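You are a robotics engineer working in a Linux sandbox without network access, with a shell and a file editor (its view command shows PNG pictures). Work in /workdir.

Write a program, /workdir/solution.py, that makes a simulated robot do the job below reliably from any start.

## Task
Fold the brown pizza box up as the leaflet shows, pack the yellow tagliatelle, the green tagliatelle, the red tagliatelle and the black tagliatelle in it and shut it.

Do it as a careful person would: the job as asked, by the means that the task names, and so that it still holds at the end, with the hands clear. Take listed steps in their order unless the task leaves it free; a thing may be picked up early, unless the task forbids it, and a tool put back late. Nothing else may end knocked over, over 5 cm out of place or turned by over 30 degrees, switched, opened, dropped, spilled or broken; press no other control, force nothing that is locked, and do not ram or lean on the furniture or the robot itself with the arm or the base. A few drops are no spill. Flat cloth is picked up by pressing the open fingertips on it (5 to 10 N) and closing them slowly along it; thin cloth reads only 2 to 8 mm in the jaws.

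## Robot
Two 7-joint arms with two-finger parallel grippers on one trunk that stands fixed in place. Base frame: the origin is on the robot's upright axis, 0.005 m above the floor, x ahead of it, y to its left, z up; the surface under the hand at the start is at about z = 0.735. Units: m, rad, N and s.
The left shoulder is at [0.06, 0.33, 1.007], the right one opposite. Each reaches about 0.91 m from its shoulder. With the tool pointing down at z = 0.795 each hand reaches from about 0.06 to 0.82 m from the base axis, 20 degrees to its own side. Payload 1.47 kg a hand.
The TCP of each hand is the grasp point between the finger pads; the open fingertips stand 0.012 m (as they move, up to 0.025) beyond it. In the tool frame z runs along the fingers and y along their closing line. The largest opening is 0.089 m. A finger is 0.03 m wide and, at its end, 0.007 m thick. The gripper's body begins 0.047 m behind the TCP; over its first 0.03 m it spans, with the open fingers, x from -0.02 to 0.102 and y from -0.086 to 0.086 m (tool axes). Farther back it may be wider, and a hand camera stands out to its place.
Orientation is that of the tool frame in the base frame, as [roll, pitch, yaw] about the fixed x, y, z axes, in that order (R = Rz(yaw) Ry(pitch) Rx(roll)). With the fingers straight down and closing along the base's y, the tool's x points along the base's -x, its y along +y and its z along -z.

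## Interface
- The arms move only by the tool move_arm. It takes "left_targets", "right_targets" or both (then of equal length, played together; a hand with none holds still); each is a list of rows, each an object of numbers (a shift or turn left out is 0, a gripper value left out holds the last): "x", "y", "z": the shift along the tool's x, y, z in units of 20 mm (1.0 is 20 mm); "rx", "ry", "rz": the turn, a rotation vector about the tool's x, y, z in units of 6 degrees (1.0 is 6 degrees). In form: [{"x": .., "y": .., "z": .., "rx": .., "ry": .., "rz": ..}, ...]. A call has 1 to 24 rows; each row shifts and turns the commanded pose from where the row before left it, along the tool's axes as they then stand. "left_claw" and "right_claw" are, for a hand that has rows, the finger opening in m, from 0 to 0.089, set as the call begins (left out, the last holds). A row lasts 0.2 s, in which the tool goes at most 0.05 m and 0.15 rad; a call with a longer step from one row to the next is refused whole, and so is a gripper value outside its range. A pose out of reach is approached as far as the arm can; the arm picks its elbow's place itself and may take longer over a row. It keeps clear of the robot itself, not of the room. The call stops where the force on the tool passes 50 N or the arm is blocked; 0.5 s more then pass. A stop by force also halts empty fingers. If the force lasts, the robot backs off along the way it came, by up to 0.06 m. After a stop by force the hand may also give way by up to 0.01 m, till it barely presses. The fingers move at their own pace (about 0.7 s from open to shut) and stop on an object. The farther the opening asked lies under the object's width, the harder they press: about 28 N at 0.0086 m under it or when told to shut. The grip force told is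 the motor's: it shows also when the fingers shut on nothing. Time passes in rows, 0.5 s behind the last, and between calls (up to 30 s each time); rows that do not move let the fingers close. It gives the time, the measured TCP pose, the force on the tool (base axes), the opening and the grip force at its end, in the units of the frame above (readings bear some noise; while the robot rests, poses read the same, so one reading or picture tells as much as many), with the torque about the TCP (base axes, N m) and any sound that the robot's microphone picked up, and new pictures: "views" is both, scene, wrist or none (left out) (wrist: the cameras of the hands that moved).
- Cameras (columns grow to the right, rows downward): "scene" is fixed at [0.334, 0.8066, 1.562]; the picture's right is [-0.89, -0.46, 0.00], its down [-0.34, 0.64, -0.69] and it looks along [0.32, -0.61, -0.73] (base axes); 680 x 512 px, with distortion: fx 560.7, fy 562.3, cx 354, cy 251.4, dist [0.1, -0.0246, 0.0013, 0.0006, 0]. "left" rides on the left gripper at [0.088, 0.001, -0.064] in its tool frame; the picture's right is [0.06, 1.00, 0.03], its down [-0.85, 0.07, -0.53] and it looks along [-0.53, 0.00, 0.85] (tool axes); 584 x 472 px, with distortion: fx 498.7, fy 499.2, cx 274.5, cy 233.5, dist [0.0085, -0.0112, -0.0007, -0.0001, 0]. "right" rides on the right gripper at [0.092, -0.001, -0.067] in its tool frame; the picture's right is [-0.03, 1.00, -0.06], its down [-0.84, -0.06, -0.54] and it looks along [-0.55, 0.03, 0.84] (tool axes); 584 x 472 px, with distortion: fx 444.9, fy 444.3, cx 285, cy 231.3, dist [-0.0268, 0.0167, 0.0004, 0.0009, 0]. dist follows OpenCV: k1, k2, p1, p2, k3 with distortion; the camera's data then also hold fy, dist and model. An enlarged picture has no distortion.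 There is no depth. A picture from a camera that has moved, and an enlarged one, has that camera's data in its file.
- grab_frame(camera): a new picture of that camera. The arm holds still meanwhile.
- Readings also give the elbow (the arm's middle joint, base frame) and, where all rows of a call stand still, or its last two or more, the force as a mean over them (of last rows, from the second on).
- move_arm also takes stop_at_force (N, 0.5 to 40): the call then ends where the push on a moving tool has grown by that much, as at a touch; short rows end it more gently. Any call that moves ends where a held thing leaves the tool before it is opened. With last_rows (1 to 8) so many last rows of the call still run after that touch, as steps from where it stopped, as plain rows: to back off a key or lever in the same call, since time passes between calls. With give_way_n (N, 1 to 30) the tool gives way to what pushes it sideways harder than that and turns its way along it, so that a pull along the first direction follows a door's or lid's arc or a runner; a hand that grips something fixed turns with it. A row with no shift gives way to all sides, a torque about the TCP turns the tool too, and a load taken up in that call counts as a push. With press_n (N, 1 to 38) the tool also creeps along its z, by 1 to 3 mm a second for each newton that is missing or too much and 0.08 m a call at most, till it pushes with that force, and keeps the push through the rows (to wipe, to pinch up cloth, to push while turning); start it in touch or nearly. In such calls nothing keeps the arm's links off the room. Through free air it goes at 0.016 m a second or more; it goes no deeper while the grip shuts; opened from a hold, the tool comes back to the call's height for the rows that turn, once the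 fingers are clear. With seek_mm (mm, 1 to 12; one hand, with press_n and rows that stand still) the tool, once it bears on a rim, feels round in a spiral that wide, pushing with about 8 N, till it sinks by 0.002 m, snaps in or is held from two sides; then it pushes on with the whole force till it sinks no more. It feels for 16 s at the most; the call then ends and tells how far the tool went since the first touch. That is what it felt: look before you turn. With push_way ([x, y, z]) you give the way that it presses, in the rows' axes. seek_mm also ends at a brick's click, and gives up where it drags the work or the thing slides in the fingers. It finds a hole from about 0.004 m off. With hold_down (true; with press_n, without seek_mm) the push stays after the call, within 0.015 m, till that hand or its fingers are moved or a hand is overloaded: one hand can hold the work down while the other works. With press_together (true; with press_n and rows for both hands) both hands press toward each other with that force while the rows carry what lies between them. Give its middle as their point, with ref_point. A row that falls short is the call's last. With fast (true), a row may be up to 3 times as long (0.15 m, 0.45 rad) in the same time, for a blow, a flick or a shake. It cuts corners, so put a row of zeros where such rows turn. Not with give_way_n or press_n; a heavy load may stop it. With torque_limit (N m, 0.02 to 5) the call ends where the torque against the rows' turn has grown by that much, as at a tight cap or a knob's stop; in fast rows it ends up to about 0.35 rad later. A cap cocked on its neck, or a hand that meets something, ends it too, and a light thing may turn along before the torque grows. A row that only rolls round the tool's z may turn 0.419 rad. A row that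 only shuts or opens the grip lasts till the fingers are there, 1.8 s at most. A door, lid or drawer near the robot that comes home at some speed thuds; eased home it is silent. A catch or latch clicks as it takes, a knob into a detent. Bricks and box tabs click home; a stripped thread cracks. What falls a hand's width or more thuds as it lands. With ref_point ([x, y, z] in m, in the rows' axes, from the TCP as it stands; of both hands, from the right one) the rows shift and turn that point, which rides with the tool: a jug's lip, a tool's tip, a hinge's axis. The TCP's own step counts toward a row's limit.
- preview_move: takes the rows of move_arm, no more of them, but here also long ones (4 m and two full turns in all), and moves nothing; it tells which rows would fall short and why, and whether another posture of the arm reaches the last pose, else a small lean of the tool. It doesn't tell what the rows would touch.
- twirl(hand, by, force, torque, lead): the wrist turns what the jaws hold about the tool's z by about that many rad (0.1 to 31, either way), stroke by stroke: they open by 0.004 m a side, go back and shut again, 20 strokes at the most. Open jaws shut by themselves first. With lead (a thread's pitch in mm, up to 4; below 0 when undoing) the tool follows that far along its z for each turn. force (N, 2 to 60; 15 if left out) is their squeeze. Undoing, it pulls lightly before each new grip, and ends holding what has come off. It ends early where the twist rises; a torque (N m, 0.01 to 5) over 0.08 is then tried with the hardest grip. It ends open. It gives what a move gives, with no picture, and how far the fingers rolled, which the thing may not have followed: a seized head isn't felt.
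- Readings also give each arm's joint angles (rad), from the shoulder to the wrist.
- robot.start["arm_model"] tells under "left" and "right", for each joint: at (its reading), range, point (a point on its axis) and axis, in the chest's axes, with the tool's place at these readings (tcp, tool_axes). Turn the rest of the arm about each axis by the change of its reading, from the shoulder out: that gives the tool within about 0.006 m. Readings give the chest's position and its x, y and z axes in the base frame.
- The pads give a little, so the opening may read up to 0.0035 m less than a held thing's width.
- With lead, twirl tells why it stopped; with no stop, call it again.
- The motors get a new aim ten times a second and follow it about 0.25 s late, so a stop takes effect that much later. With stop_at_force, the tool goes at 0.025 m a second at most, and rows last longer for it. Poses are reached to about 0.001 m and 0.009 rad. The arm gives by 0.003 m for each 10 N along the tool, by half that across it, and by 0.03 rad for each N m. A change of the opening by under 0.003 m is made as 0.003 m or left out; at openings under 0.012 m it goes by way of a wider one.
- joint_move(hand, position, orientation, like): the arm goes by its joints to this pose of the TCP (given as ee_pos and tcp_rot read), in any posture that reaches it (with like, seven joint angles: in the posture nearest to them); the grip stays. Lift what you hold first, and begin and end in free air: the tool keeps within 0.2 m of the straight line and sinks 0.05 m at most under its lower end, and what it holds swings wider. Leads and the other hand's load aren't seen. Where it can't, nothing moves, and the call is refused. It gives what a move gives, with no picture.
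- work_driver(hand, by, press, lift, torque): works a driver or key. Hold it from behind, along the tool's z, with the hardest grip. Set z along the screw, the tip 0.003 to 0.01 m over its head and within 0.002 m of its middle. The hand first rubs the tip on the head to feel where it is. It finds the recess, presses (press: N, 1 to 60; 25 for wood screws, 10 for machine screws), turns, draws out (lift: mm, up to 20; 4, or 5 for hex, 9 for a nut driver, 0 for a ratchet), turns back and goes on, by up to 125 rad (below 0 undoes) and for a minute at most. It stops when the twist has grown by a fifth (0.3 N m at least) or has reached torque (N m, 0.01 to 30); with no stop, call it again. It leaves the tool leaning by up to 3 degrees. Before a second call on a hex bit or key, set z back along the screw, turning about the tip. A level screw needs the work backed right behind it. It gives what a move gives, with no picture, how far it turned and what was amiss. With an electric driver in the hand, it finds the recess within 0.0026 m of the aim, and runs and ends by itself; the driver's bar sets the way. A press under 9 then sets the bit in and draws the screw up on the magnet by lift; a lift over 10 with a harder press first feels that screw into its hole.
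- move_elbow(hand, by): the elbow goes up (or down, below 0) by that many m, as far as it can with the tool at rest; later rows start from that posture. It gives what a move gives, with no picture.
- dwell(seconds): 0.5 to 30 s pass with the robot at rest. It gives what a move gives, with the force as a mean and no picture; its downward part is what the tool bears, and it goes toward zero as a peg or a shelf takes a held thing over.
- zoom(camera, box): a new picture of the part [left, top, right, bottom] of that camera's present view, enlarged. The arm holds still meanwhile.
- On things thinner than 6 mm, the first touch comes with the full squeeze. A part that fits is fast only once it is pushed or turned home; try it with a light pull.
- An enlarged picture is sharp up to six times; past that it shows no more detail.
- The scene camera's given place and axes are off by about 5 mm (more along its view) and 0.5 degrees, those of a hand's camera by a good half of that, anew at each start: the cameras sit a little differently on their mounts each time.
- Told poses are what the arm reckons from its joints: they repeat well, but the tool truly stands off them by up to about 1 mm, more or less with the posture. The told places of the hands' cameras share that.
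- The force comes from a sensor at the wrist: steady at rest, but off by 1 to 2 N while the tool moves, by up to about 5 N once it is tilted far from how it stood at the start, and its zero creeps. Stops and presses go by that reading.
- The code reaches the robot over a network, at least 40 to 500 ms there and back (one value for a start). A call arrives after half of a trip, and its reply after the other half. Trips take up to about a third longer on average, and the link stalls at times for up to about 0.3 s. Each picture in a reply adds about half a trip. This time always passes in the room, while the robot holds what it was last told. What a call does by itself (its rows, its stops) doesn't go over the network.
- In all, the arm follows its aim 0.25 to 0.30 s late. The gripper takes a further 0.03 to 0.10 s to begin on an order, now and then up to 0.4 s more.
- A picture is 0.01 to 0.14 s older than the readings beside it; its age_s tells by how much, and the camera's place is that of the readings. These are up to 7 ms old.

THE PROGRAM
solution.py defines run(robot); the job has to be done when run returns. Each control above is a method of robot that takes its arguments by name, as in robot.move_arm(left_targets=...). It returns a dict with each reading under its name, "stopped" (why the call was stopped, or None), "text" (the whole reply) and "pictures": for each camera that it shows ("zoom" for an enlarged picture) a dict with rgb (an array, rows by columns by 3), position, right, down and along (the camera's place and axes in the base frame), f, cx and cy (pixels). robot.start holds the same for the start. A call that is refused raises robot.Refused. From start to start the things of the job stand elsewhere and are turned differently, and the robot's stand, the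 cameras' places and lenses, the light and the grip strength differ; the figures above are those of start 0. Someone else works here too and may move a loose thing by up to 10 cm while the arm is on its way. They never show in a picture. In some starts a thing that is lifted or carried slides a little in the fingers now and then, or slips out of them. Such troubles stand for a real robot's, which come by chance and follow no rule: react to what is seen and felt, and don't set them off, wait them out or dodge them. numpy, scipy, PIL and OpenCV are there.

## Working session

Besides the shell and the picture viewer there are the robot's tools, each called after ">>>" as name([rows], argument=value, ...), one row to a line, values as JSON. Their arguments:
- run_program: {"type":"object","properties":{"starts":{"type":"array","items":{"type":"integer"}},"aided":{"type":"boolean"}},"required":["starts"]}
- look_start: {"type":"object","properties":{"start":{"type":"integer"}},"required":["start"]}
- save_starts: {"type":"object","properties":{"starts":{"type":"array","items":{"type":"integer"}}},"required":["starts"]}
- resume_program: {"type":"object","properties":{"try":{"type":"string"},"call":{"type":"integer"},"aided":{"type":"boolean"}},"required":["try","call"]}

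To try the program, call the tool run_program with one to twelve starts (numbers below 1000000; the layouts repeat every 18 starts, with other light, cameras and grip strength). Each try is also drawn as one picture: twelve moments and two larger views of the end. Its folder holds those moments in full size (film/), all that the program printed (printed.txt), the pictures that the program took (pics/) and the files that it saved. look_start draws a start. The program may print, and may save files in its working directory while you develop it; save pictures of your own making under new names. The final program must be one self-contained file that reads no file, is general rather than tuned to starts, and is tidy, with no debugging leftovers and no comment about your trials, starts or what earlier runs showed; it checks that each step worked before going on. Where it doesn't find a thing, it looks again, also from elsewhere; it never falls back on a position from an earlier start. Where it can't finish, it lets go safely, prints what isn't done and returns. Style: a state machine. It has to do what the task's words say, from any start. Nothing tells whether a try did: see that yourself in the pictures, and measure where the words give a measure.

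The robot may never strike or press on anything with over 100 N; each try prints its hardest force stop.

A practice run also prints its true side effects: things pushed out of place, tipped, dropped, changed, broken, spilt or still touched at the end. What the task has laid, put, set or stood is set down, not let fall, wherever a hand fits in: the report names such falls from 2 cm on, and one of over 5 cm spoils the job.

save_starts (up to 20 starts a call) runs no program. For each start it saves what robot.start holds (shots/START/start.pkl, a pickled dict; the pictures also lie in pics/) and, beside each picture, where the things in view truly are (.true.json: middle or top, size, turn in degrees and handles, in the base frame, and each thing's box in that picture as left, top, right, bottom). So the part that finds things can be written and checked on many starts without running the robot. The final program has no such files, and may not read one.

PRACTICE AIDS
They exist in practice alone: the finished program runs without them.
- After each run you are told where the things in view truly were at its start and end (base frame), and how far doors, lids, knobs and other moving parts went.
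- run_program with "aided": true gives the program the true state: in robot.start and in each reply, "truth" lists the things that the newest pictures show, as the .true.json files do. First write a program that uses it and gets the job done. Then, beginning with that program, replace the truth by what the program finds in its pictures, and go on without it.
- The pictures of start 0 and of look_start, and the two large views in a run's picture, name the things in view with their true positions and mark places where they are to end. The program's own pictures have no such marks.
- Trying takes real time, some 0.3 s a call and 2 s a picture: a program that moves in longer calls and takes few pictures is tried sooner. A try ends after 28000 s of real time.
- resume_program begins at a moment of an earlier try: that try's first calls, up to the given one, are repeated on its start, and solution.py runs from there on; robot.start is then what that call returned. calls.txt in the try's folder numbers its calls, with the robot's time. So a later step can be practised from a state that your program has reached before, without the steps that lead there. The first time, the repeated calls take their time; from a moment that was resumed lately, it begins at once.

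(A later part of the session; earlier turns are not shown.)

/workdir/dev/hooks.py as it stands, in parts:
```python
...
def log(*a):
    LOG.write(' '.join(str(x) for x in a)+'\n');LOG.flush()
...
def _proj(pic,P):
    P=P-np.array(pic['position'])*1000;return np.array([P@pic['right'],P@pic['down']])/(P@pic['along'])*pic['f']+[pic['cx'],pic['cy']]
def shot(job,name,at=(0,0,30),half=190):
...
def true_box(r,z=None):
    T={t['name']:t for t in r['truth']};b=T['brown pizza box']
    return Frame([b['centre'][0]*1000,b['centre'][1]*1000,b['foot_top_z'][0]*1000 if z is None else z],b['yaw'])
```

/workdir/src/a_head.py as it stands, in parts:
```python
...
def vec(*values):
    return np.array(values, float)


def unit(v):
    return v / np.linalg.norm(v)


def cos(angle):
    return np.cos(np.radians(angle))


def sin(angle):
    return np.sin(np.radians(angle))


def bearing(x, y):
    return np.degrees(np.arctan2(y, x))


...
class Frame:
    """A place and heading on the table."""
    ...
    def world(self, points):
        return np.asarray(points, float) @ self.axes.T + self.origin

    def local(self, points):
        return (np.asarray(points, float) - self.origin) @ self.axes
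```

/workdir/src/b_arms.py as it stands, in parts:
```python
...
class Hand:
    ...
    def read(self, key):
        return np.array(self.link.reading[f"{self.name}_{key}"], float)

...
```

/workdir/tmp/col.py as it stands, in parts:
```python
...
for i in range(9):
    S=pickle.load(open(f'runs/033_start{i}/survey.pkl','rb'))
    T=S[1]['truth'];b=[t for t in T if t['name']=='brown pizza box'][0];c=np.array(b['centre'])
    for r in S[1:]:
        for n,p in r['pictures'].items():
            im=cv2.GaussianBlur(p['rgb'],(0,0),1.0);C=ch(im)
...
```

View /workdir/tmp/m.png

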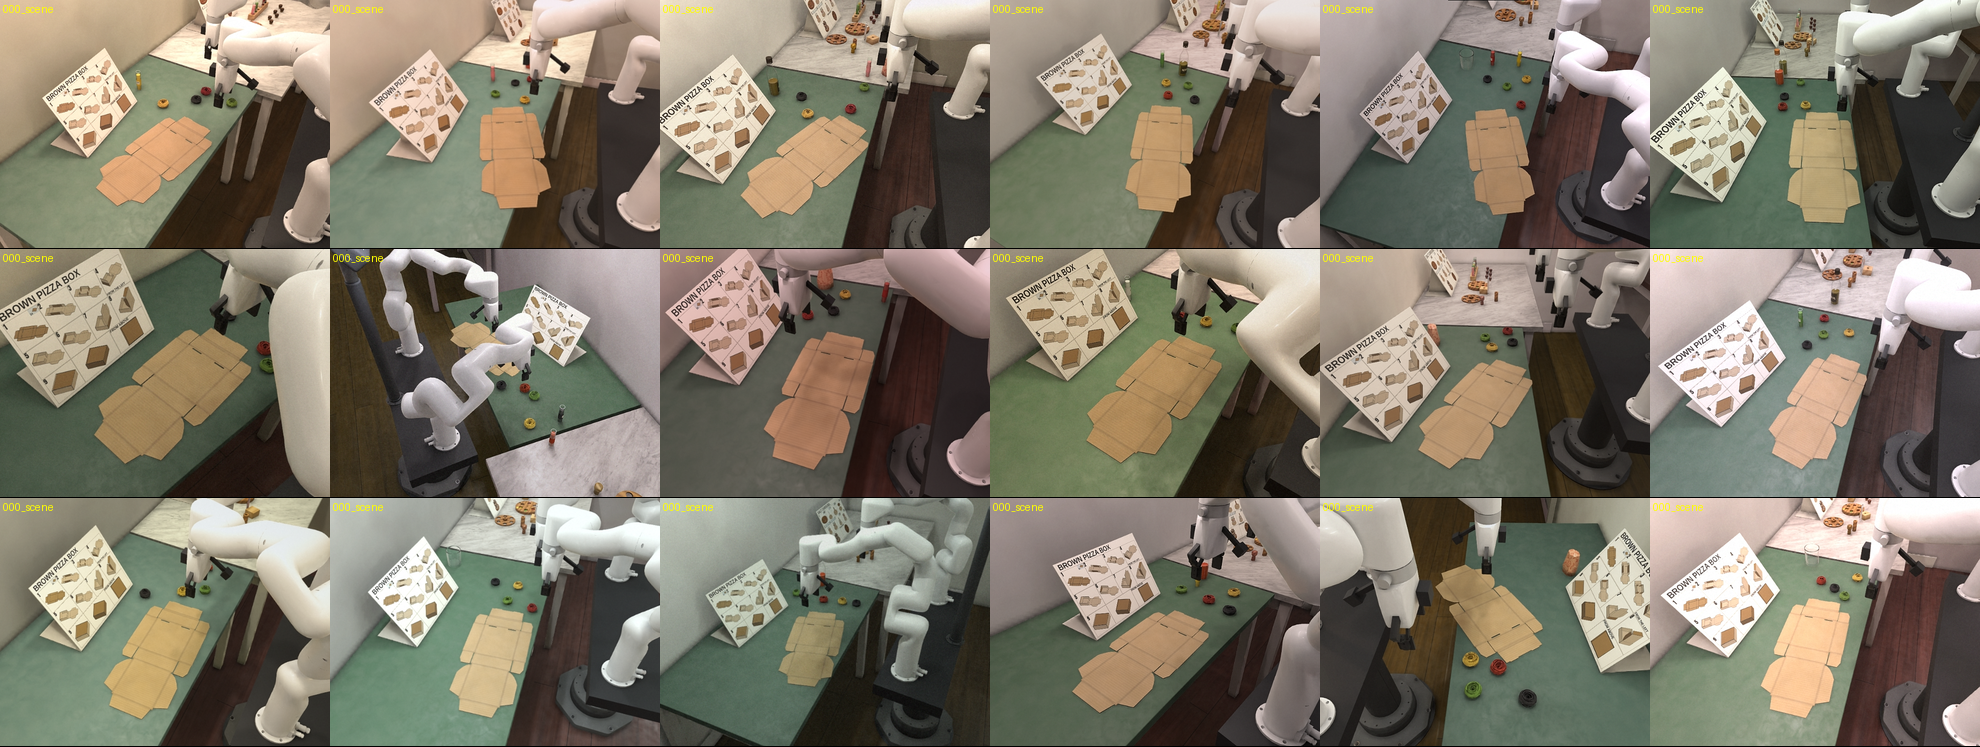

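```bash
cd /workdir
cat > src/c_eyes.py <<'E'
# ---------------------------------------------------------------- the box's pattern

CARD = 3.0
SIDE_HINGE, SIDE_HEIGHT = 81.5, 54.0
FRONT_HINGE, TOP_HINGE, FRONT_EDGE = -86.5, -140.0, -200.0
BACK_HINGE, WALL_HEIGHT, LID_LENGTH = vec(0, 86.5, 1.5), 53.0, 165.5
WING_HINGE = 77.0


def edge_marks(height, *lines):
    """Points with outward normals along lines that run counterclockwise, and their mirror images."""
    marks = []
    for line in lines:
        for start, end in zip(np.array(line[:-1], float), np.array(line[1:], float)):
            length, way = np.linalg.norm(end - start), unit(end - start)
            for run in np.linspace(5, length - 5, int(length / 6)):
                marks.append([[*(start + run * way), height], [way[1], -way[0], 0]])
    return np.concatenate([marks, np.array(marks) * [-1, 1, 1]])


FRONT_MARKS = edge_marks(CARD, [(0, -200), (28, -200)], [(29, -203), (61, -203)], [(76.5, -200), (79.5, -148)])
SIDE_MARKS = edge_marks(CARD, [(88, -144), (124, -144), (134, -124), (134, -86)], [(135.5, -84), (135.5, 84)],
                        [(134, 86), (134, 124), (124, 144), (100, 144)])
LID_MARKS = edge_marks(CARD, [(105, 164), (114, 178), (123.3, 196), (123.3, 280.5), (78.5, 298)],
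                       [(72.5, 305), (61, 350), (0, 350)])
BLANK_MARKS = np.concatenate([FRONT_MARKS, SIDE_MARKS, LID_MARKS])
RIM_MARKS = edge_marks(56.0, [(0, -88), (80, -88)], [(83, -80), (83, 80)])


# ---------------------------------------------------------------- seeing

class Camera:
    """What is learnt about a hand's camera: how it sits off its told place, and how it sees the table."""

    def __init__(self):
        self.correction = np.zeros(6)
        self.table_tint = None


class View:
    """A picture, with its colours taken relative to the table's."""

    def __init__(self, picture, camera):
        self.picture, self.camera = picture, camera
        self.told_axes = np.column_stack([picture[key] for key in ("right", "down", "along")])
        self.told_place = np.array(picture["position"]) * 1000
        rgb = picture["rgb"].astype(np.float32)
        self.sharp = cv2.GaussianBlur(rgb[..., 0], (0, 0), 0.7)
        level = np.log(cv2.GaussianBlur(rgb, (0, 0), 1.2) + 6)
        tint, light = level[..., ::2] - level[..., 1:2], level[..., 1]
        lit = light > np.percentile(light, 85) - 0.7
        if camera.table_tint is None:
            greenest = lit & (tint[..., 0] < np.percentile(tint[lit, 0], 10) + 0.08)
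            camera.table_tint = np.median(tint[greenest], axis=0)
        self.red, self.blue = np.moveaxis(tint - camera.table_tint, -1, 0)
        plain = (abs(self.red) < 0.11) & (abs(self.blue) < 0.16)
        self.light = light - np.median(light[plain & lit] if (plain & lit).sum() > 2000 else light[lit])
        self.table = plain & (self.light > -0.6)
        self.card = (self.red > 0.17) & (self.red < 0.7) & (abs(self.blue + 0.14) < 0.2) & (self.light > -0.45)

    @property
    def place(self):
        return self.told_place + self.told_axes @ self.camera.correction[:3]

    def project(self, points):
        axes = self.told_axes @ Rotation.from_rotvec(np.radians(self.camera.correction[3:])).as_matrix()
        seen = (points - self.place) @ axes
        x, y = (np.clip(seen[..., k] / np.maximum(seen[..., 2], 1), -1.2, 1.2) for k in (0, 1))
        k1, k2, p1, p2, k3 = self.picture["dist"]
        r2 = x * x + y * y
        radial = 1 + r2 * (k1 + r2 * (k2 + r2 * k3))
        column = self.picture["f"] * (x * radial + 2 * p1 * x * y + p2 * (r2 + 2 * x * x)) + self.picture["cx"]
        row = self.picture["fy"] * (y * radial + 2 * p2 * x * y + p1 * (r2 + 2 * y * y)) + self.picture["cy"]
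        return np.stack([column, row], -1)

    @staticmethod
    def sample(image, pixels):
        return ndimage.map_coordinates(image.astype(np.float32), [pixels[..., 1], pixels[..., 0]], order=1)

    def at(self, image, points):
        return self.sample(image, self.project(points))

    def contrast(self, points, normals, gap):
        """How well card lies inside these marks and table outside them; along the last axis but one."""
        image = self.card.astype(np.float32) - self.table
        return (self.at(image, points - gap * normals) - self.at(image, points + gap * normals)).mean(-1) / 2

    def edges(self, points, normals, reach):
        """Seeks the card's edge across each mark: which are found, at which pixels, and their normals."""
        pixels = self.project(points)
        along = self.project(points + np.cross(Z, normals)) - pixels
        along /= np.linalg.norm(along, axis=1, keepdims=True) + 1e-9
        across = along[:, ::-1] * [1, -1]
        across *= np.sign(((self.project(points + normals) - pixels) * across).sum(1, keepdims=True))
        steps = np.arange(-reach, reach + 0.1, 0.25)
        line = pixels[:, None] + steps[:, None] * across[:, None]
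        profile = sum(self.sample(self.sharp, line + k * along[:, None]) for k in range(-2, 3))
        fall = -ndimage.gaussian_filter1d(profile, 2.0, order=1, mode="nearest")
        gap = (3.0 + 2.0 * self.picture["f"] / np.linalg.norm(points - self.place, axis=1))[:, None, None]
        fall *= self.sample(self.card, line - 3 * across[:, None]) > 0.5
        fall *= self.sample(self.table, line + gap * across[:, None]) > 0.5
        found = fall.max(1) > 6
        return found, (pixels + steps[fall.argmax(1), None] * across)[found], across[found]


def search_box(views, marks, guess, shift, twist):
    """The best place for the marks within a shift and a twist of the guess."""
    while shift > 8:
        step = shift / 12
        shifts = np.mgrid[-12:13, -12:13, 0:1].reshape(3, -1).T * step
        yaws = guess.yaw + np.linspace(-twist, twist, 2 * int(np.ceil(twist / step * 3)) + 1)
        scores = []
        for yaw in yaws:
            frame = Frame(guess.origin, yaw)
            points, normals = frame.world(marks[::3, 0]) + shifts[:, None], marks[::3, 1] @ frame.axes.T
            scores.append(sum(view.contrast(points, normals, max(step, 4)) for view in views))
        row, column = np.unravel_index(np.argmax(scores), np.shape(scores))
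        guess, shift, twist = Frame(guess.origin + shifts[column], yaws[row]), shift / 5, min(twist, step / 2)
    return guess


def fit_box(views, marks, guess, cameras=(), free_height=False):
    """Fits the marks to the edges in the views, and with them the cameras' corrections if any are named.

    Gives the frame and how many marks bear it out in its weakest direction.
    """
    spread = np.tile([3.0, 3.0, 3.0, 0.3, 0.3, 0.3], len(cameras))

    def frame_of(values):
        for camera, correction in zip(cameras, values[4:].reshape(-1, 6)):
            camera.correction = correction
        return Frame([*values[:2], values[2] if free_height else guess.origin[2]], values[3])

    def misses(values):
        points = frame_of(values).world(marks[:, 0])
        parts = [((view.project(points[found]) - pixels) * across).sum(1)
                 for view, (found, pixels, across) in zip(views, edges)]
        return np.concatenate([*parts, 0.01 * (values[:4] - first[:4]), 0.4 * values[4:] / spread])

    first = values = np.concatenate([guess.origin, [guess.yaw], *(camera.correction for camera in cameras)])
    for reach in (16, 8, 4):
        frame = frame_of(values)
        edges = [view.edges(frame.world(marks[:, 0]), marks[:, 1] @ frame.axes.T, reach) for view in views]
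        values = least_squares(misses, values, loss="cauchy", f_scale=reach / 6, max_nfev=30).x
    normals = np.concatenate([marks[found, 1, :2] for found, _, _ in edges])
    normals = normals[abs(misses(values)[:len(normals)]) < 1.5]
    return frame_of(values), np.linalg.eigvalsh(normals.T @ normals)[0]


E
cat > dev/vis.py <<'E'
import pickle,time
from PIL import Image
exec(''.join(open(f'/workdir/src/{n}.py').read() for n in ('a_head','b_arms','c_eyes')))
def true_box(T):
    b=[t for t in T if t['name']=='brown pizza box'][0]
    return Frame([b['centre'][0]*1000,b['centre'][1]*1000,(b['foot_top_z'][0]+b['foot_top_z'][1]+b['centre'][2])*1000/3-1.5],b['yaw'])
def draw(v,frame,marks,reach=4,scale=1):
    im=cv2.resize(v.picture['rgb'],None,fx=scale,fy=scale,interpolation=cv2.INTER_CUBIC)
    P=frame.world(marks[:,0]);f,q,n=v.edges(P,marks[:,1]@frame.axes.T,reach)
    for p,k in zip(v.project(P),f): cv2.circle(im,tuple(int(x) for x in ((p+.5)*scale-.5).round()),1,(0,0,255) if k else (255,0,0),-1)
    return im
E
cat > tmp/t1.py <<'E'
exec(open('dev/vis.py').read())
res=[[] for _ in BLANK_MARKS]
for i in range(9):
    S=pickle.load(open(f'runs/033_start{i}/survey.pkl','rb'));tb=true_box(S[1]['truth'])
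    C={'left':Camera(),'right':Camera()};t=time.time()
    V=[View(p,C[n]) for r in S[1:] for n,p in r['pictures'].items() if n!='scene']
    g=search_box(V[:2],BLANK_MARKS,Frame((560,150,738),0),240,60);t1=time.time()-t
    f0,s0=fit_box(V[:2],BLANK_MARKS,g,free_height=True)
    f,s=fit_box(V,BLANK_MARKS,f0,list(C.values()),True);z=f.origin[2]-tb.origin[2]
    f.origin[2]=tb.origin[2];f,s=fit_box(V,BLANK_MARKS,f,list(C.values()))
    rms=[]
    for v in V:
        P=f.world(BLANK_MARKS[:,0]);N=BLANK_MARKS[:,1]@f.axes.T;k,q,n=v.edges(P,N,4);e=((q-v.project(P[k]))*n).sum(1);rms.append(f'{k.sum()}:{np.median(abs(e)):.2f}')
        mm=e/((v.project((P+N)[k])-v.project(P[k]))*n).sum(1)
        for j,m in zip(np.where(k)[0],mm): res[j].append(m)
    print(i,(g.origin-tb.origin).round(),(f.origin-tb.origin)[:2].round(1),round(z,1),round(f.yaw-tb.yaw,1),round(s),C['left'].correction.round(1),C['right'].correction.round(1),*rms,f'{t1:.1f} {time.time()-t:.1f}')
print(' '.join(f"{m[0,0]:.0f},{m[0,1]:.0f}:{np.median(r):.1f}" for m,r in list(zip(BLANK_MARKS,res))[::3] if r))
E
python3 tmp/t1.py
```

```text
0 [-0. -1.  3.] [1.3 0.2] -2.3 0.3 112 [ 2.4  1.1 -0.   0.1 -0.2  0. ] [ 0.3  0.4 -0.1  0.4 -0.2 -0.3] 55:0.50 102:0.25 151:0.25 147:0.25 137:0.25 0.5 0.9
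1 [ 2. -1. -4.] [ 0.3 -0.5] -16.2 0.1 181 [-3.4 -2.3 -9.4 -0.1  0.5  0.1] [ 2.   2.7 -1.6 -0.2 -0.4 -0.4] 76:0.25 141:0.25 140:0.25 156:0.25 113:0.25 0.6 1.0
2 [  5.   2. -11.] [ 0.7 -1.2] -9.7 0.2 230 [-1.  -0.1 -5.3 -0.2  0.1  0.3] [-3.   5.  -4.2  0.2 -0.2  0.1] 110:0.25 163:0.50 206:0.25 206:0.25 127:0.25 0.6 1.0
3 [-2. -3. -4.] [-1.1 -1.2] 19.9 0.3 127 [ 1.  -3.7  0.7 -0.6  0.4  0.2] [ -0.2  -4.4 -10.7  -0.3  -0.    0.1] 90:0.25 86:0.25 136:0.25 115:0.25 126:0.50 0.6 1.1
4 [ 1.  0. -1.] [-0.4  0.1] -19.7 0.1 154 [-0.8 -1.5 -3.3  0.1 -0.1 -0.4] [-0.7  0.4 -6.1 -0.1 -0.1 -0.3] 32:0.25 154:0.25 142:0.25 156:0.25 128:0.25 0.6 1.1
5 [-0.  1. -3.] [ 0.4 -0.9] 17.7 0.5 221 [-0.7  1.2 -2.9  0.4  0.2 -0.1] [-4.8 -1.4 -3.9 -0.7 -0.1  0.1] 93:0.25 179:0.25 194:0.25 202:0.25 133:0.25 0.6 1.1
6 [-0. -1.  2.] [ 0.3 -0.3] -2.5 -0.0 212 [ 2.5 -0.7 -8.4  0.2  0.4  0.3] [-3.7 -2.5 -7.1 -0.1 -0.3 -0.5] 82:0.25 211:0.25 189:0.25 189:0.25 125:0.25 0.5 1.0
7 [ 1. -1.  4.] [-0.2 -2.8] -0.2 -0.2 187 [-1.1 -2.4  1.5  0.2 -0.1 -0.2] [-2.4 -0.7  0.6 -0.2 -0.2 -0.2] 75:0.25 165:0.25 161:0.25 139:0.25 120:0.25 0.5 0.9
8 [-0.  5.  3.] [0.6 0.6] -9.0 0.3 181 [  1.3   0.7 -10.4   0.4   0.1  -0.3] [-1.2 -0.5 -1.9  0.4 -0.9 -0. ] 52:0.50 198:0.00 153:0.25 154:0.25 115:0.25 0.6 1.0
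5,-200:-0.5 23,-200:-0.4 45,-203:-0.3 77,-195:0.0 78,-177:0.0 79,-159:-0.2 -11,-200:-0.5 -34,-203:-0.5 -50,-203:-0.5 -77,-189:0.0 -78,-171:0.0 -79,-153:0.0 103,-144:0.8 119,-144:0.9 132,-128:0.0 134,-108:-0.2 134,-91:-0.4 136,-67:0.0 136,-50:0.0 136,-32:0.0 136,-15:0.0 136,3:0.0 136,20:0.2 136,38:0.0 136,56:0.0 136,73:0.0 134,97:-0.3 134,113:-0.3 129,134:-0.2 114,144:-0.2 -93,-144:0.6 -109,-144:0.5 -126,-140:0.0 -134,-119:-0.3 -134,-102:-0.2 -136,-79:0.2 -136,-61:0.2 -136,-44:0.2 -136,-26:0.0 -136,-9:0.0 -136,9:0.0 -136,26:0.0 -136,44:0.0 -136,61:0.0 -136,79:0.0 -134,102:-0.2 -134,119:-0.3 -126,140:-0.2 -110,144:0.0 111,174:-0.4 121,192:-0.5 123,212:-0.2 123,230:-0.2 123,247:-0.2 123,264:-0.2 119,282:0.0 103,288:0.0 88,294:0.2 70,316:0.4 65,333:0.3 56,350:0.0 39,350:-0.2 22,350:-0.2 5,350:0.0 -116,182:-0.5 -123,201:-0.3 -123,218:-0.2 -123,235:-0.3 -123,253:-0.2 -123,270:-0.2 -114,284:0.0 -98,290:0.0 -83,296:0.2 -68,322:0.4 -64,339:0.1 -50,350:-0.1 -33,350:-0.1 -16,350:-0.3
```

```bash
cd /workdir && python3 - <<'E'
s=open('src/c_eyes.py').read()
s=s.replace("self.correction = np.zeros(6)","self.correction = np.zeros(len(self.SPREAD))")
s=s.replace('''and how it sees the table."""
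''','''and how it sees the table."""

    SPREAD = vec(3, 3, 3, 0.3, 0.3, 0.3, 0.01, 3, 3, 0.01)  # shift, turn, focal length, middle, distortion
''')
s=s.replace("self.camera.correction[3:])","self.camera.correction[3:6])")
s=s.replace("radial = 1 + r2 * (k1 + r2","zoom, *middle, bulge = self.camera.correction[6:]\n        radial = 1 + zoom + r2 * (k1 + bulge + r2")
s=s.replace("return np.stack([column, row], -1)","return np.stack([column, row], -1) + middle")
s=s.replace("np.tile([3.0, 3.0, 3.0, 0.3, 0.3, 0.3], len(cameras))","np.tile(Camera.SPREAD, len(cameras))").replace("reshape(-1, 6)","reshape(-1, len(Camera.SPREAD))")
s=s.replace("max_nfev=30)","x_scale=\"jac\", max_nfev=30)")
open('src/c_eyes.py','w').write(s)
E
cat > tmp/t2.py <<'E'
exec(open('dev/vis.py').read())
np.set_printoptions(suppress=True,linewidth=200)
for sc in (1.0,0.992):
  M=BLANK_MARKS.copy();M[:,0,:2]*=sc;res=[[] for _ in M]
  for i in range(9):
    S=pickle.load(open(f'runs/033_start{i}/survey.pkl','rb'));tb=true_box(S[1]['truth'])
    C={'left':Camera(),'right':Camera()};t=time.time()
    V=[View(p,C[n]) for r in S[1:] for n,p in r['pictures'].items() if n!='scene']
    f0,s0=fit_box(V[:2],M,tb,free_height=True)
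    f,s=fit_box(V,M,f0,list(C.values()),True);z=f.origin[2]-tb.origin[2]
    f.origin[2]=tb.origin[2];f,s=fit_box(V,M,f,list(C.values()))
    rms=[]
    for v in V:
        P=f.world(M[:,0]);N=M[:,1]@f.axes.T;k,q,n=v.edges(P,N,4);e=((q-v.project(P[k]))*n).sum(1);rms+=list(e)
    k=[1]*6+[100,1,1,100]
    print(i,(f.origin-tb.origin)[:2].round(1),round(z,1),round(f.yaw-tb.yaw,1),(C['left'].correction*k).round(1),(C['right'].correction*k).round(1),np.mean(np.minimum(np.abs(rms),1)).round(2))
E
python3 tmp/t2.py; python3 - <<'E'
import json,glob,numpy as np,collections
D=collections.defaultdict(list)
for i in range(18):
    j=json.load(open(f'/workdir/shots/{i}/pics/000_scene.true.json'));t=j if isinstance(j,list) else [x for v in j.values() if isinstance(v,list) for x in v]
    b=[x for x in t if x['name']=='brown pizza box']
    if not b: continue
    b=b[0];a=np.radians(b['yaw']);R=np.array([[np.cos(a),-np.sin(a)],[np.sin(a),np.cos(a)]])
    for x in t:
        if 'pivot' in x: D[x['name'][16:]].append([*((np.array(x['centre'][:2])-b['centre'][:2])@R*1000),*((np.array(x['pivot'][:2])-b['centre'][:2])@R*1000)])
for k,v in D.items(): print(k,len(v),np.mean(v,0).round(1))
E
```

```text
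0 [ 1.  -0.1] -2.8 0.2 [ 1.7  3.9  1.1  0.1 -0.4  0.2 -0.1 -2.2  3.6 -1. ] [ 1.9  2.4 -0.6  0.6 -0.4 -0.2 -0.   0.3  1.1 -1.6] 0.21
1 [ 0.3 -0.4] -7.4 0.1 [-4.8 -0.8 -7.2 -0.1  0.5  0.2 -0.4 -1.2  1.  -0.5] [ 3.3  4.5 -2.8 -0.2 -0.1 -0.4  0.2  3.2  2.  -0.8] 0.19
2 [ 0.8 -1.4] -5.4 0.3 [ -2.    3.3 -12.4  -0.9   0.1   0.2   1.9  -1.    8.7  -1.6] [-0.7  5.8 -1.3  0.2 -0.2 -0.  -0.6  2.8  1.1 -0.5] 0.21
3 [-1.  -1.2] 17.9 0.3 [  1.8  -3.7  25.5   1.2  -0.1   0.2  -6.   -3.  -14.   -0.3] [  3.1  -2.1  11.5   2.6  -0.5   0.1  -6.    0.  -20.6  -1.3] 0.24
4 [-0.9 -0.5] -29.6 -0.4 [ 0.4  0.9  0.5  0.1 -0.4  0.1 -0.8 -1.2  2.1 -0.5] [ -2.5   5.2 -62.6  -5.3  -0.1   0.2  12.8  -3.6  48.3  -0.3] 0.2
5 [ 0.4 -0.8] 23.2 0.5 [-0.9 -0.1  5.3  1.1  0.1 -0.1 -2.  -0.7 -6.7  0.7] [-4.9 -1.1 -0.5  0.3 -0.5  0.1 -0.7 -2.8 -6.9 -1.2] 0.25
6 [ 0.2 -0.2] 0.6 -0.1 [ 2.6 -0.1  1.6  0.8  0.5  0.3 -2.4  0.9 -3.3  0.4] [-0.6 -0.1 -3.5  0.4 -0.4 -0.4 -1.3  2.1 -0.7 -0.8] 0.21
7 [-0.3 -2.8] -1.4 -0.4 [-2.  -3.3  3.5  0.5 -0.1  0.  -0.4 -1.4 -2.9 -0.5] [-0.3  0.6  3.  -0.  -0.3 -0.1 -0.8  1.5  0.7 -0.8] 0.23
8 [0.4 0.4] -7.0 0.2 [ 2.2  2.1 -8.   0.3  0.1 -0.2 -0.6  1.1  1.9  0.5] [ 0.2  0.4  0.4  0.4 -1.9  0.1 -0.4 -5.6  1.7 -4.6] 0.26
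0 [1.  0.5] 3.2 0.1 [ 2.3  1.9  1.3 -0.1 -0.4  0.3  0.6 -1.7  1.4 -0.4] [ 0.8  2.8  3.5  1.1 -0.5 -0.  -0.5 -3.3 -2.3 -1.1] 0.22
1 [-0.3  0.2] -8.1 -0.1 [-3.1 -0.8 -5.7 -0.2  0.4  0.3  0.1 -0.3  1.2 -0.5] [ 3.7  6.9 -3.3 -0.3 -0.1 -0.2  0.7  1.2  5.8 -0. ] 0.2
2 [ 0.8 -0.6] 1.3 0.1 [ 0.5  1.7  0.5 -0.1 -0.1  0.4 -0.5 -0.1  1.  -0.4] [-1.3  4.5  0.6  0.2 -0.5  0.2 -0.4 -2.3  0.1 -0.7] 0.19
3 [-1.4 -0.4] 13.4 0.2 [  2.5  -5.4  18.2   0.7   0.    0.3  -3.3  -1.2 -13.6  -0.5] [  3.2  -1.2  17.9   3.3  -0.5   0.2  -7.2  -2.  -24.9  -1. ] 0.23
4 [-1.1  0.1] -17.4 -0.3 [-0.9  0.2  2.5  0.1 -0.3 -0.  -0.4 -1.5  0.8 -0.3] [ -1.5   6.5 -29.8  -2.2  -0.2   0.1   5.8  -4.8  23.2  -0.6] 0.18
5 [0.3 0.1] 20.8 0.5 [-0.3 -1.   1.3  0.6  0.1 -0.1 -0.2  0.2 -4.3  0.9] [-4.9  0.8 -0.3  0.4 -0.5  0.2 -0.3 -5.6 -5.5 -1. ] 0.24
6 [-0.1  0.5] 0.5 -0.2 [ 3.7 -0.3  0.1  0.6  0.4  0.4 -1.2  0.8 -2.7  0.1] [-0.7  1.4 -0.2  0.8 -0.4 -0.3 -1.7 -0.3 -2.9 -0.7] 0.21
7 [-0.7 -2.1] -4.9 -0.5 [-1.  -2.4  3.1  0.3 -0.2  0.1  0.6 -1.1 -1.1 -0.6] [ 0.5  2.9  3.8 -0.1 -0.3 -0.  -0.7  0.3  3.7 -0.3] 0.21
8 [0.2 1. ] -6.9 0.1 [ 2.7  2.  -8.3  0.1  0.1 -0.1  0.3  1.2  2.6  0.4] [-0.4  2.7  1.6  0.6 -1.8  0.2 -0.4 -8.8  3.1 -4. ] 0.25
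left side 18 [-1.082e+02 -2.000e-01 -8.180e+01 -1.000e-01]
left front ear 17 [-108.2 -112.7 -108.9  -83.4]
left back ear 17 [-108.2  112.3 -108.9   83.1]
front wall 17 [  -0.  -113.4   -0.   -86.7]
wall top 16 [-1.000e-01 -1.433e+02  2.000e-01 -1.397e+02]
back wall 17 [ -0.3 113.2  -0.2  86.5]
inner wall 15 [  -0.  -172.7    0.  -146.4]
left lid wing 13 [-97.9 224.5 -77.2 221.2]
right side 14 [ 1.083e+02  0.000e+00  8.130e+01 -1.000e-01]
right front ear 8 [ 108.3 -112.2  108.6  -82.9]
lid 9 [-2.000e-01  2.213e+02 -5.000e-01  1.393e+02]
right back ear 5 [107.3 112.6 108.1  83.2]
right lid wing 2 [ 96.4 224.5  75.7 221.6]
```

```bash
cd /workdir && python3 - <<'E'
s=open('src/c_eyes.py').read()
s=s.replace("vec(3, 3, 3, 0.3, 0.3, 0.3, 0.01, 3, 3, 0.01)  # shift, turn, focal length, middle, distortion","vec(3, 3, 3, 0.3, 0.3, 0.3, 0.005)  # shift, turn, focal length")
s=s.replace("zoom, *middle, bulge = self.camera.correction[6:]\n        radial = 1 + zoom + r2 * (k1 + bulge + r2","radial = 1 + self.camera.correction[6] + r2 * (k1 + r2")
s=s.replace("return np.stack([column, row], -1) + middle","return np.stack([column, row], -1)")
a=s.index("    def misses(values):");b=s.index("    return frame_of(values), np.linalg")
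s=s[:a]+'''    def misses(values):
        points = frame_of(values).world(marks[:, 0])
        return np.concatenate([((view.project(points[found]) - pixels) * across).sum(1)
                               for view, (found, pixels, across) in zip(views, edges)])

    def costs(values):
        miss, scale = misses(values), reach / 5
        damped = np.sign(miss) * scale * np.sqrt(np.log1p((miss / scale) ** 2))
        return np.concatenate([damped, 0.01 * (values[:4] - first[:4]), 1.5 * values[4:] / spread])

    first = values = np.concatenate([guess.origin, [guess.yaw], *(camera.correction for camera in cameras)])
    for reach in (16, 8, 4):
        frame = frame_of(values)
        edges = [view.edges(frame.world(marks[:, 0]), marks[:, 1] @ frame.axes.T, reach) for view in views]
        values = least_squares(costs, values, x_scale="jac", max_nfev=30).x
    normals = np.concatenate([marks[found, 1, :2] for found, _, _ in edges])[abs(misses(values)) < 2]
'''+s[b:]
open('src/c_eyes.py','w').write(s)
E
cat > tmp/t2.py <<'E'
exec(open('dev/vis.py').read())
import sys
np.set_printoptions(suppress=True,linewidth=200)
for sc in map(float,sys.argv[1:]):
  M=BLANK_MARKS.copy();M[:,0,:2]*=sc;res=[[] for _ in M]
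  for i in range(9):
    S=pickle.load(open(f'runs/033_start{i}/survey.pkl','rb'));tb=true_box(S[1]['truth'])
    C={'left':Camera(),'right':Camera()};t=time.time()
    V=[View(p,C[n]) for r in S[1:] for n,p in r['pictures'].items() if n!='scene']
    f0,s0=fit_box(V[:2],M,tb,free_height=True)
    f,s=fit_box(V,M,f0,list(C.values()),True);z=f.origin[2]-tb.origin[2]
    f.origin[2]=tb.origin[2];f,s=fit_box(V,M,f,list(C.values()))
    one=[]
    for v in V:
        g,_=fit_box([v],M,f);one.append((g.origin-f.origin)[:2].round(1))
        P=g.world(M[:,0]);N=M[:,1]@f.axes.T;k,q,n=v.edges(P,N,4);e=((q-v.project(P[k]))*n).sum(1)
        mm=e/((v.project((P+N)[k])-v.project(P[k]))*n).sum(1)
        for j,m in zip(np.where(k)[0],mm): res[j%(len(M)//2)].append(m)
    k=[1]*6+[100]
    print(i,(f.origin-tb.origin)[:2].round(1),round(f0.origin[2]-tb.origin[2],1),round(z,1),round(f.yaw-tb.yaw,1),(C['left'].correction*k).round(1),(C['right'].correction*k).round(1),np.abs(one).max(1))
  print(' '.join(f"{m[0,0]:.0f},{m[0,1]:.0f}:{np.median(r):.1f}" for m,r in list(zip(M,res))[::3] if r))
E
python3 tmp/t2.py 0.994
```

```text
0 [1.3 0.5] 3.1 1.8 0.3 [ 2.   1.1  2.5  0.  -0.2  0.1  0. ] [-0.1  0.2  1.6  0.4 -0.  -0.2  0.2] [0.1 0.  0.  0.  0. ]
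1 [-0.  0.] -4.5 -4.9 0.1 [-2.5 -1.2 -4.   0.   0.4  0.2 -0.6] [ 1.9  4.  -0.1 -0.  -0.1 -0.3  0. ] [0.5 0.2 0.  0.2 0.2]
2 [ 0.9 -0.7] -1.7 -2.4 0.1 [ 0.1  0.6 -0.8 -0.1 -0.   0.3 -0.4] [-2.2  3.4 -0.3  0.  -0.2  0.1 -0.2] [0.2 0.4 0.1 0.1 0.1]
3 [-1.1 -0.5] -2.8 2.5 0.4 [ 1.9 -2.3  1.7 -0.5  0.2  0.1  0.4] [ 1.1 -2.6 -7.  -0.1  0.   0.1 -0.5] [0.7 0.6 0.9 0.5 0.3]
4 [-0.7  0.2] -0.1 -2.9 -0.0 [-0.8 -0.6  0.4  0.1 -0.1 -0.3 -0.2] [-0.   1.1 -3.3  0.  -0.  -0.2 -0.3] [0.4 0.4 0.2 0.1 0.1]
5 [ 0.2 -0.3] 0.9 -0.1 0.4 [ 0.1  0.8 -1.   0.3  0.1 -0.1  0.2] [-2.8  1.4 -2.8 -0.3 -0.1  0.2 -0.1] [0.3 0.2 0.6 0.3 0.3]
6 [0.1 0.3] -2.7 -3.2 -0.0 [ 3.   0.  -3.9  0.3  0.4  0.3 -0.4] [-2.5 -0.8 -4.2  0.1 -0.2 -0.4 -0.4] [0.2 0.  0.  0.2 0. ]
7 [-0.4 -2.2] 4.9 1.6 -0.3 [-0.7 -2.   2.9  0.2 -0.1 -0.1  0.3] [-1.5  1.1  2.1  0.1 -0.1 -0.2 -0. ] [0.3 0.2 0.2 0.1 0.1]
8 [0.5 1. ] -4.9 -3.7 0.3 [ 1.4  1.3 -5.9  0.4  0.1 -0.3 -0.3] [-3.  -0.9  0.8  0.3 -0.5 -0.   0.1] [0.2 0.1 0.3 0.1 0.1]
5,-199:0.0 23,-199:0.0 45,-202:0.0 76,-194:0.0 77,-176:0.0 78,-158:0.0 -11,-199:-0.3 -34,-202:-0.4 -50,-202:-0.4 -77,-188:0.0 -78,-170:0.0 -79,-152:0.0 103,-143:0.2 118,-143:0.1 131,-128:0.0 133,-107:-0.2 133,-90:-0.3 135,-67:0.0 135,-49:0.0 135,-32:0.3 135,-15:0.2 135,3:0.0 135,20:0.2 135,38:0.0 135,55:0.0 135,73:0.0 133,96:-0.3 133,113:-0.3 128,133:-0.3 114,143:-0.2 -92,-143:0.4 -108,-143:0.5 -125,-139:0.0 -133,-118:-0.3 -133,-102:-0.2 -135,-79:0.2 -135,-61:0.2 -135,-44:0.2 -135,-26:0.0
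```

```bash
cd /workdir && python3 - <<'E'
s=open('src/c_eyes.py').read()
a=s.index("FRONT_MARKS =");b=s.index("BLANK_MARKS =")
s=s[:a]+'''FRONT_MARKS = edge_marks(CARD, [(0, -199), (28, -199)], [(29, -201.6), (61, -201.6)], [(76, -199), (79, -147)])
SIDE_MARKS = edge_marks(CARD, [(88, -143.3), (123, -143.3), (133, -123), (133, -86)], [(135, -84), (135, 84)],
                        [(133, 86), (133, 123), (123, 143), (100, 143)])
LID_MARKS = edge_marks(CARD, [(104, 163), (113, 177), (122.3, 195), (122.3, 279), (78, 296.3)],
                       [(72.4, 303.3), (60.8, 347.8), (0, 347.8)])
'''+s[b:]
s=s.replace("SIDE_HINGE, SIDE_HEIGHT = 81.5, 54.0","SIDE_HINGE, SIDE_HEIGHT = 81.5, 53.5").replace("-86.5, -140.0, -200.0","-86.5, -140.0, -199.0").replace("53.0, 165.5","53.0, 164.0")
s+='''def find_table_edge(views, height):
    """A frame on the table's near edge, with its x pointing into the table."""
    xs, ys = np.arange(200.0, 700), np.arange(-400.0, 700, 10)
    grid = np.stack([*np.meshgrid(xs, ys), np.full((len(ys), len(xs)), height)], -1)
    points = []
    for view in views:
        for y, table, beyond in zip(ys, view.at(view.table, grid) > 0.5, view.at(view.light < -0.45, grid) > 0.5):
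            first = ndimage.binary_opening(table, np.ones(12)).argmax()
            if first > 25 and beyond[first - 25:first - 4].all():
                points.append((xs[first], y))
    x, y = np.reshape(points, (-1, 2)).T
    lines = [abs(x - x0 - slope * (y - y0)) < 4 for x0, y0 in points for slope in np.arange(-0.4, 0.4, 0.01)]
    on_line = max(lines, key=np.sum, default=np.zeros(0))
    if on_line.sum() < 15:
        return None
    slope, offset = np.polyfit(y[on_line], x[on_line], 1)
    return Frame((offset, 0, height), -bearing(1, slope))


NEST_COLOURS = {
    "yellow": lambda view: (view.blue < -0.32) & (view.red > 0.17) & (view.red < 0.7),
    "green": lambda view: (view.blue < -0.24) & (view.red < 0.17),
    "red": lambda view: (view.red > 0.55) & (view.blue > -0.4),
    "black": lambda view: (view.light < -0.5) & (view.blue > -0.1) & (view.red > 0.08) & (view.red < 0.5),
}
NEST_HEIGHT = 26.0


def find_nests(view, colour, height):
    """The round patches of a colour and of a nest's size, best first, as (middle, width, likeness)."""
    xs, ys = np.arange(250.0, 1000, 1.5), np.arange(-650.0, 650, 1.5)
    grid = np.stack([*np.meshgrid(xs, ys), np.full((len(ys), len(xs)), height + NEST_HEIGHT / 2)], -1)
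    mask = (view.at(NEST_COLOURS[colour](view), grid) > 0.5).astype(np.uint8)
    for operation, size in ((cv2.MORPH_CLOSE, 5), (cv2.MORPH_OPEN, 5)):
        mask = cv2.morphologyEx(mask, operation, cv2.getStructuringElement(cv2.MORPH_ELLIPSE, (size, size)))
        mask = ndimage.binary_fill_holes(mask).astype(np.uint8)
    labels, _ = ndimage.label(mask)
    nests = []
    for label in np.flatnonzero(abs(np.bincount(labels.ravel()) - 1100) < 600):
        patch = grid[labels == label]
        middle = patch.mean(0)
        sight = (middle - view.place) / (view.place[2] - middle[2]) * [1, 1, 0]
        offsets = (patch - middle) @ np.column_stack([unit(sight), np.cross(Z, unit(sight))])
        width = 4 * offsets[:, 1].std()
        length = width + 0.5 * NEST_HEIGHT * np.linalg.norm(sight)
        inside = (np.linalg.norm(offsets / [length, width], axis=1) < 0.5).sum()
        likeness = inside / (len(patch) + np.pi / 4 * length * width / 1.5 ** 2 - inside)
        if 40 < width < 63 and likeness > 0.82:
            nests.append((middle, width, likeness))
    return sorted(nests, key=lambda nest: -nest[2])


'''
open('src/c_eyes.py','w').write(s)
E
cat > tmp/t3.py <<'E'
exec(open('dev/vis.py').read())
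np.set_printoptions(suppress=True,linewidth=200)
for i in range(9):
    S=pickle.load(open(f'runs/033_start{i}/survey.pkl','rb'));tb=true_box(S[1]['truth'])
    C={'left':Camera(),'right':Camera()};t=time.time()
    V=[View(p,C[n]) for r in S[1:] for n,p in r['pictures'].items() if n!='scene']
    f,s=fit_box(V,BLANK_MARKS,tb,list(C.values()))
    e=find_table_edge(V[:2],tb.origin[2]);e2=find_table_edge(V,tb.origin[2])
    N={tuple(t['centre']):t['size'] for r in S for t in r['truth'] if t['name']=='tagliatelle'};P=np.array(list(N))*1000
    print(i,'edge',e.local(f.origin)[0].round(1),round(e.yaw,1),e2.local(f.origin)[0].round(1),round(e2.yaw,1),len(P),list(N.values())[0],end=' ')
    for v in (V[0],V[4]):
        for c in NEST_COLOURS:
            for m,w,l in find_nests(v,c,tb.origin[2]):
                print(f"{c[0]}{np.linalg.norm((P-m)[:,:2],axis=1).min():.1f}/{w:.0f}/{l:.2f}",end=' ')
        print('|',end='')
    print(round(time.time()-t,1))
E
python3 tmp/t3.py
```

```text
0 edge 176.1 -5.2 175.4 -5.2 4 [0.054, 0.052, 0.025] y0.6/55/0.97 g2.0/56/0.91 r2.8/53/0.96 b0.9/53/0.96 |y1.7/55/0.97 |1.0
1 edge 127.8 -3.9 127.5 -3.9 4 [0.05, 0.049, 0.025] y2.1/48/0.96 g3.0/50/0.96 r4.6/49/0.96 b3.4/49/0.95 |y1.9/52/0.91 g3.6/49/0.94 |0.8
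2 edge 175.1 -3.9 174.5 -3.9 4 [0.052, 0.05, 0.026] y1.1/50/0.97 g1.8/50/0.95 r1.2/52/0.96 b3.0/50/0.92 |y1.5/52/0.96 r2.8/52/0.97 b5.0/51/0.89 |0.8
3 edge 152.3 -5.2 151.3 -5.2 4 [0.05, 0.048, 0.027] y2.9/45/0.91 g2.8/48/0.91 r1.3/50/0.96 b2.0/48/0.96 |r2.0/50/0.97 |0.8
4 edge 142.6 4.6 141.5 4.4 4 [0.048, 0.046, 0.026] y1.6/49/0.93 g1.0/48/0.96 b3.6/44/0.93 |r2.0/44/0.89 |0.8
5 edge 143.1 3.8 142.4 3.7 4 [0.048, 0.047, 0.027] y1.6/49/0.96 g4.1/52/0.96 r3.0/48/0.89 b2.0/47/0.95 |y2.8/48/0.90 |0.7
6 edge 226.6 3.4 226.1 3.3 4 [0.049, 0.048, 0.024] y1.5/52/0.91 g1.7/48/0.97 r0.6/49/0.94 b2.0/49/0.95 |g1.4/47/0.90 r0.9/50/0.96 b1.8/50/0.98 |0.7
7 edge 162.8 -3.3 162.3 -3.3 4 [0.054, 0.052, 0.025] y4.8/54/0.92 g4.2/53/0.96 r4.1/54/0.97 b4.5/56/0.95 |r4.8/55/0.97 |0.7
8 edge 140.5 5.6 140.0 5.5 4 [0.048, 0.047, 0.026] y1.1/46/0.96 r1.8/48/0.93 b1.9/46/0.94 |b3.2/48/0.94 |0.7
```

```bash
cd /workdir && cat > tmp/t4.py <<'E'
exec(open('dev/vis.py').read())
import json,glob
np.set_printoptions(suppress=True,linewidth=200)
def T(i):
    o=[]
    for k in (i,100+(i-10)%18):
      for f in glob.glob(f'shots/{k}/pics/*.true.json'):
        j=json.load(open(f)); o+= j if isinstance(j,list) else [x for v in j.values() if isinstance(v,list) for x in v]
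    if i<9: o+=[t for r in pickle.load(open(f'runs/033_start{i}/survey.pkl','rb')) for t in r['truth']]
    return o
out={}
for i in range(18):
    t=T(i);tb=true_box(t);V=[]
    for k in (i,100+(i-10)%18):
        s=pickle.load(open(f'shots/{k}/start.pkl','rb'));V+=[View(p,Camera()) for n,p in s['pictures'].items() if n!='scene']
    e=find_table_edge(V,tb.origin[2])
    N=np.array(list({tuple(x['centre']) for x in t if x['name']=='tagliatelle'}))*1000
    O={(x['name'],tuple(x['centre'])):x.get('size') for x in t if 'centre' in x and not x['name'].startswith(('brown pizza','tagl')) and x['centre'][1]>-0.5}
    out[i]=dict(box=(tb.origin,tb.yaw),edge=(e.origin,e.yaw),nests=N,others=O)
    print(i,'e',round(e.origin[0]),round(e.yaw),'box',e.local(tb.origin)[:2].round(),round(tb.yaw-e.yaw),'N',*[tuple(int(v) for v in n[:2]) for n in sorted(e.local(N),key=lambda n:-n[1])],*[(k[0][:6],*[int(v) for v in e.local(np.array(k[1])*1000)[:2]]) for k in O])
pickle.dump(out,open('tmp/layouts.pkl','wb'))
E
python3 tmp/t4.py
```

```text
0 e 437 -5 box [174. 214.] -10 N (347, -13) (225, -128) (64, -194) (215, -216) ('yellow', 527, -63) ('pizza ', 543, 251)
1 e 409 -5 box [125. 121.] 25 N (308, -136) (141, -141) (246, -284) (172, -355)
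2 e 426 -4 box [174.  68.] -24 N (304, -96) (125, -191) (381, -207) (102, -383) ('pizza ', 550, 135)
3 e 445 -5 box [152. 108.] 21 N (249, -152) (108, -184) (307, -249) (185, -280) ('herb o', 264, -388)
4 e 489 4 box [140. 255.] 25 N (81, 1) (184, -107) (301, -130) (97, -193) ('yellow', 169, -303) ('red sa', 313, -263)
5 e 372 4 box [140. 102.] 0 N (339, -118) (225, -136) (342, -210) (265, -355)Traceback (most recent call last):
  File "/workdir/tmp/t4.py", line 19, in <module>
    out[i]=dict(box=(tb.origin,tb.yaw),edge=(e.origin,e.yaw),nests=N,others=O)
                                             ^^^^^^^^
AttributeError: 'NoneType' object has no attribute 'origin'
```

```bash
cd /workdir && sed -i "s/ for n,p in s\['pictures'\].items() if n!='scene'\]/ for n,p in s['pictures'].items()]/; s/^    e=find_table_edge/    if i<9: V=[View(p,Camera()) for n,p in pickle.load(open(f'runs\/033_start{i}\/survey.pkl','rb'))[1]['pictures'].items() if n!='scene']\n    e=find_table_edge/" tmp/t4.py && python3 tmp/t4.py | tail -12
```

```text
6 e 341 3 box [223.  95.] 8 N (88, -100) (141, -149) (323, -178) (149, -279) ('tumble', 123, -458) ('pizza ', 504, 288)
7 e 333 -4 box [161. 127.] 25 N (95, -129) (202, -189) (226, -254) (138, -404) ('black ', 282, -431) ('pizza ', 488, 117)
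8 e 409 6 box [137. 158.] -2 N (312, -108) (216, -166) (384, -245) (197, -296) ('red sa', 23, -307)
9 e 381 4 box [201. 290.] -2 N (316, -6) (214, -32) (92, -52) (283, -129)
10 e 460 4 box [172. 274.] -28 N (171, -23) (67, -76) (209, -116) (89, -188) (89, -189)
11 e 469 2 box [145. 137.] -7 N (322, -78) (269, -179) (146, -237) (307, -310)
12 e 344 -1 box [181. 177.] 5 N (383, 4) (244, -86) (162, -145) (216, -295) ('white ', 180, -468)
13 e 405 -1 box [146. 302.] 2 N (43, 61) (169, 42) (267, -80) (146, -84)
14 e 382 3 box [179. 269.] 14 N (269, -35) (447, -35) (160, -62) (77, -74)
15 e 353 4 box [195. 289.] 2 N (89, -42) (90, -42) (355, -61) (204, -63) (146, -191) ('yellow', 326, -155) ('chilli', 356, -249)
16 e 425 1 box [139.  90.] 33 N (61, -113) (154, -140) (76, -224) (243, -246)
17 e 450 6 box [198. 164.] 5 N (130, -85) (190, -127) (269, -161) (100, -242) ('tumble', 371, -312)
```

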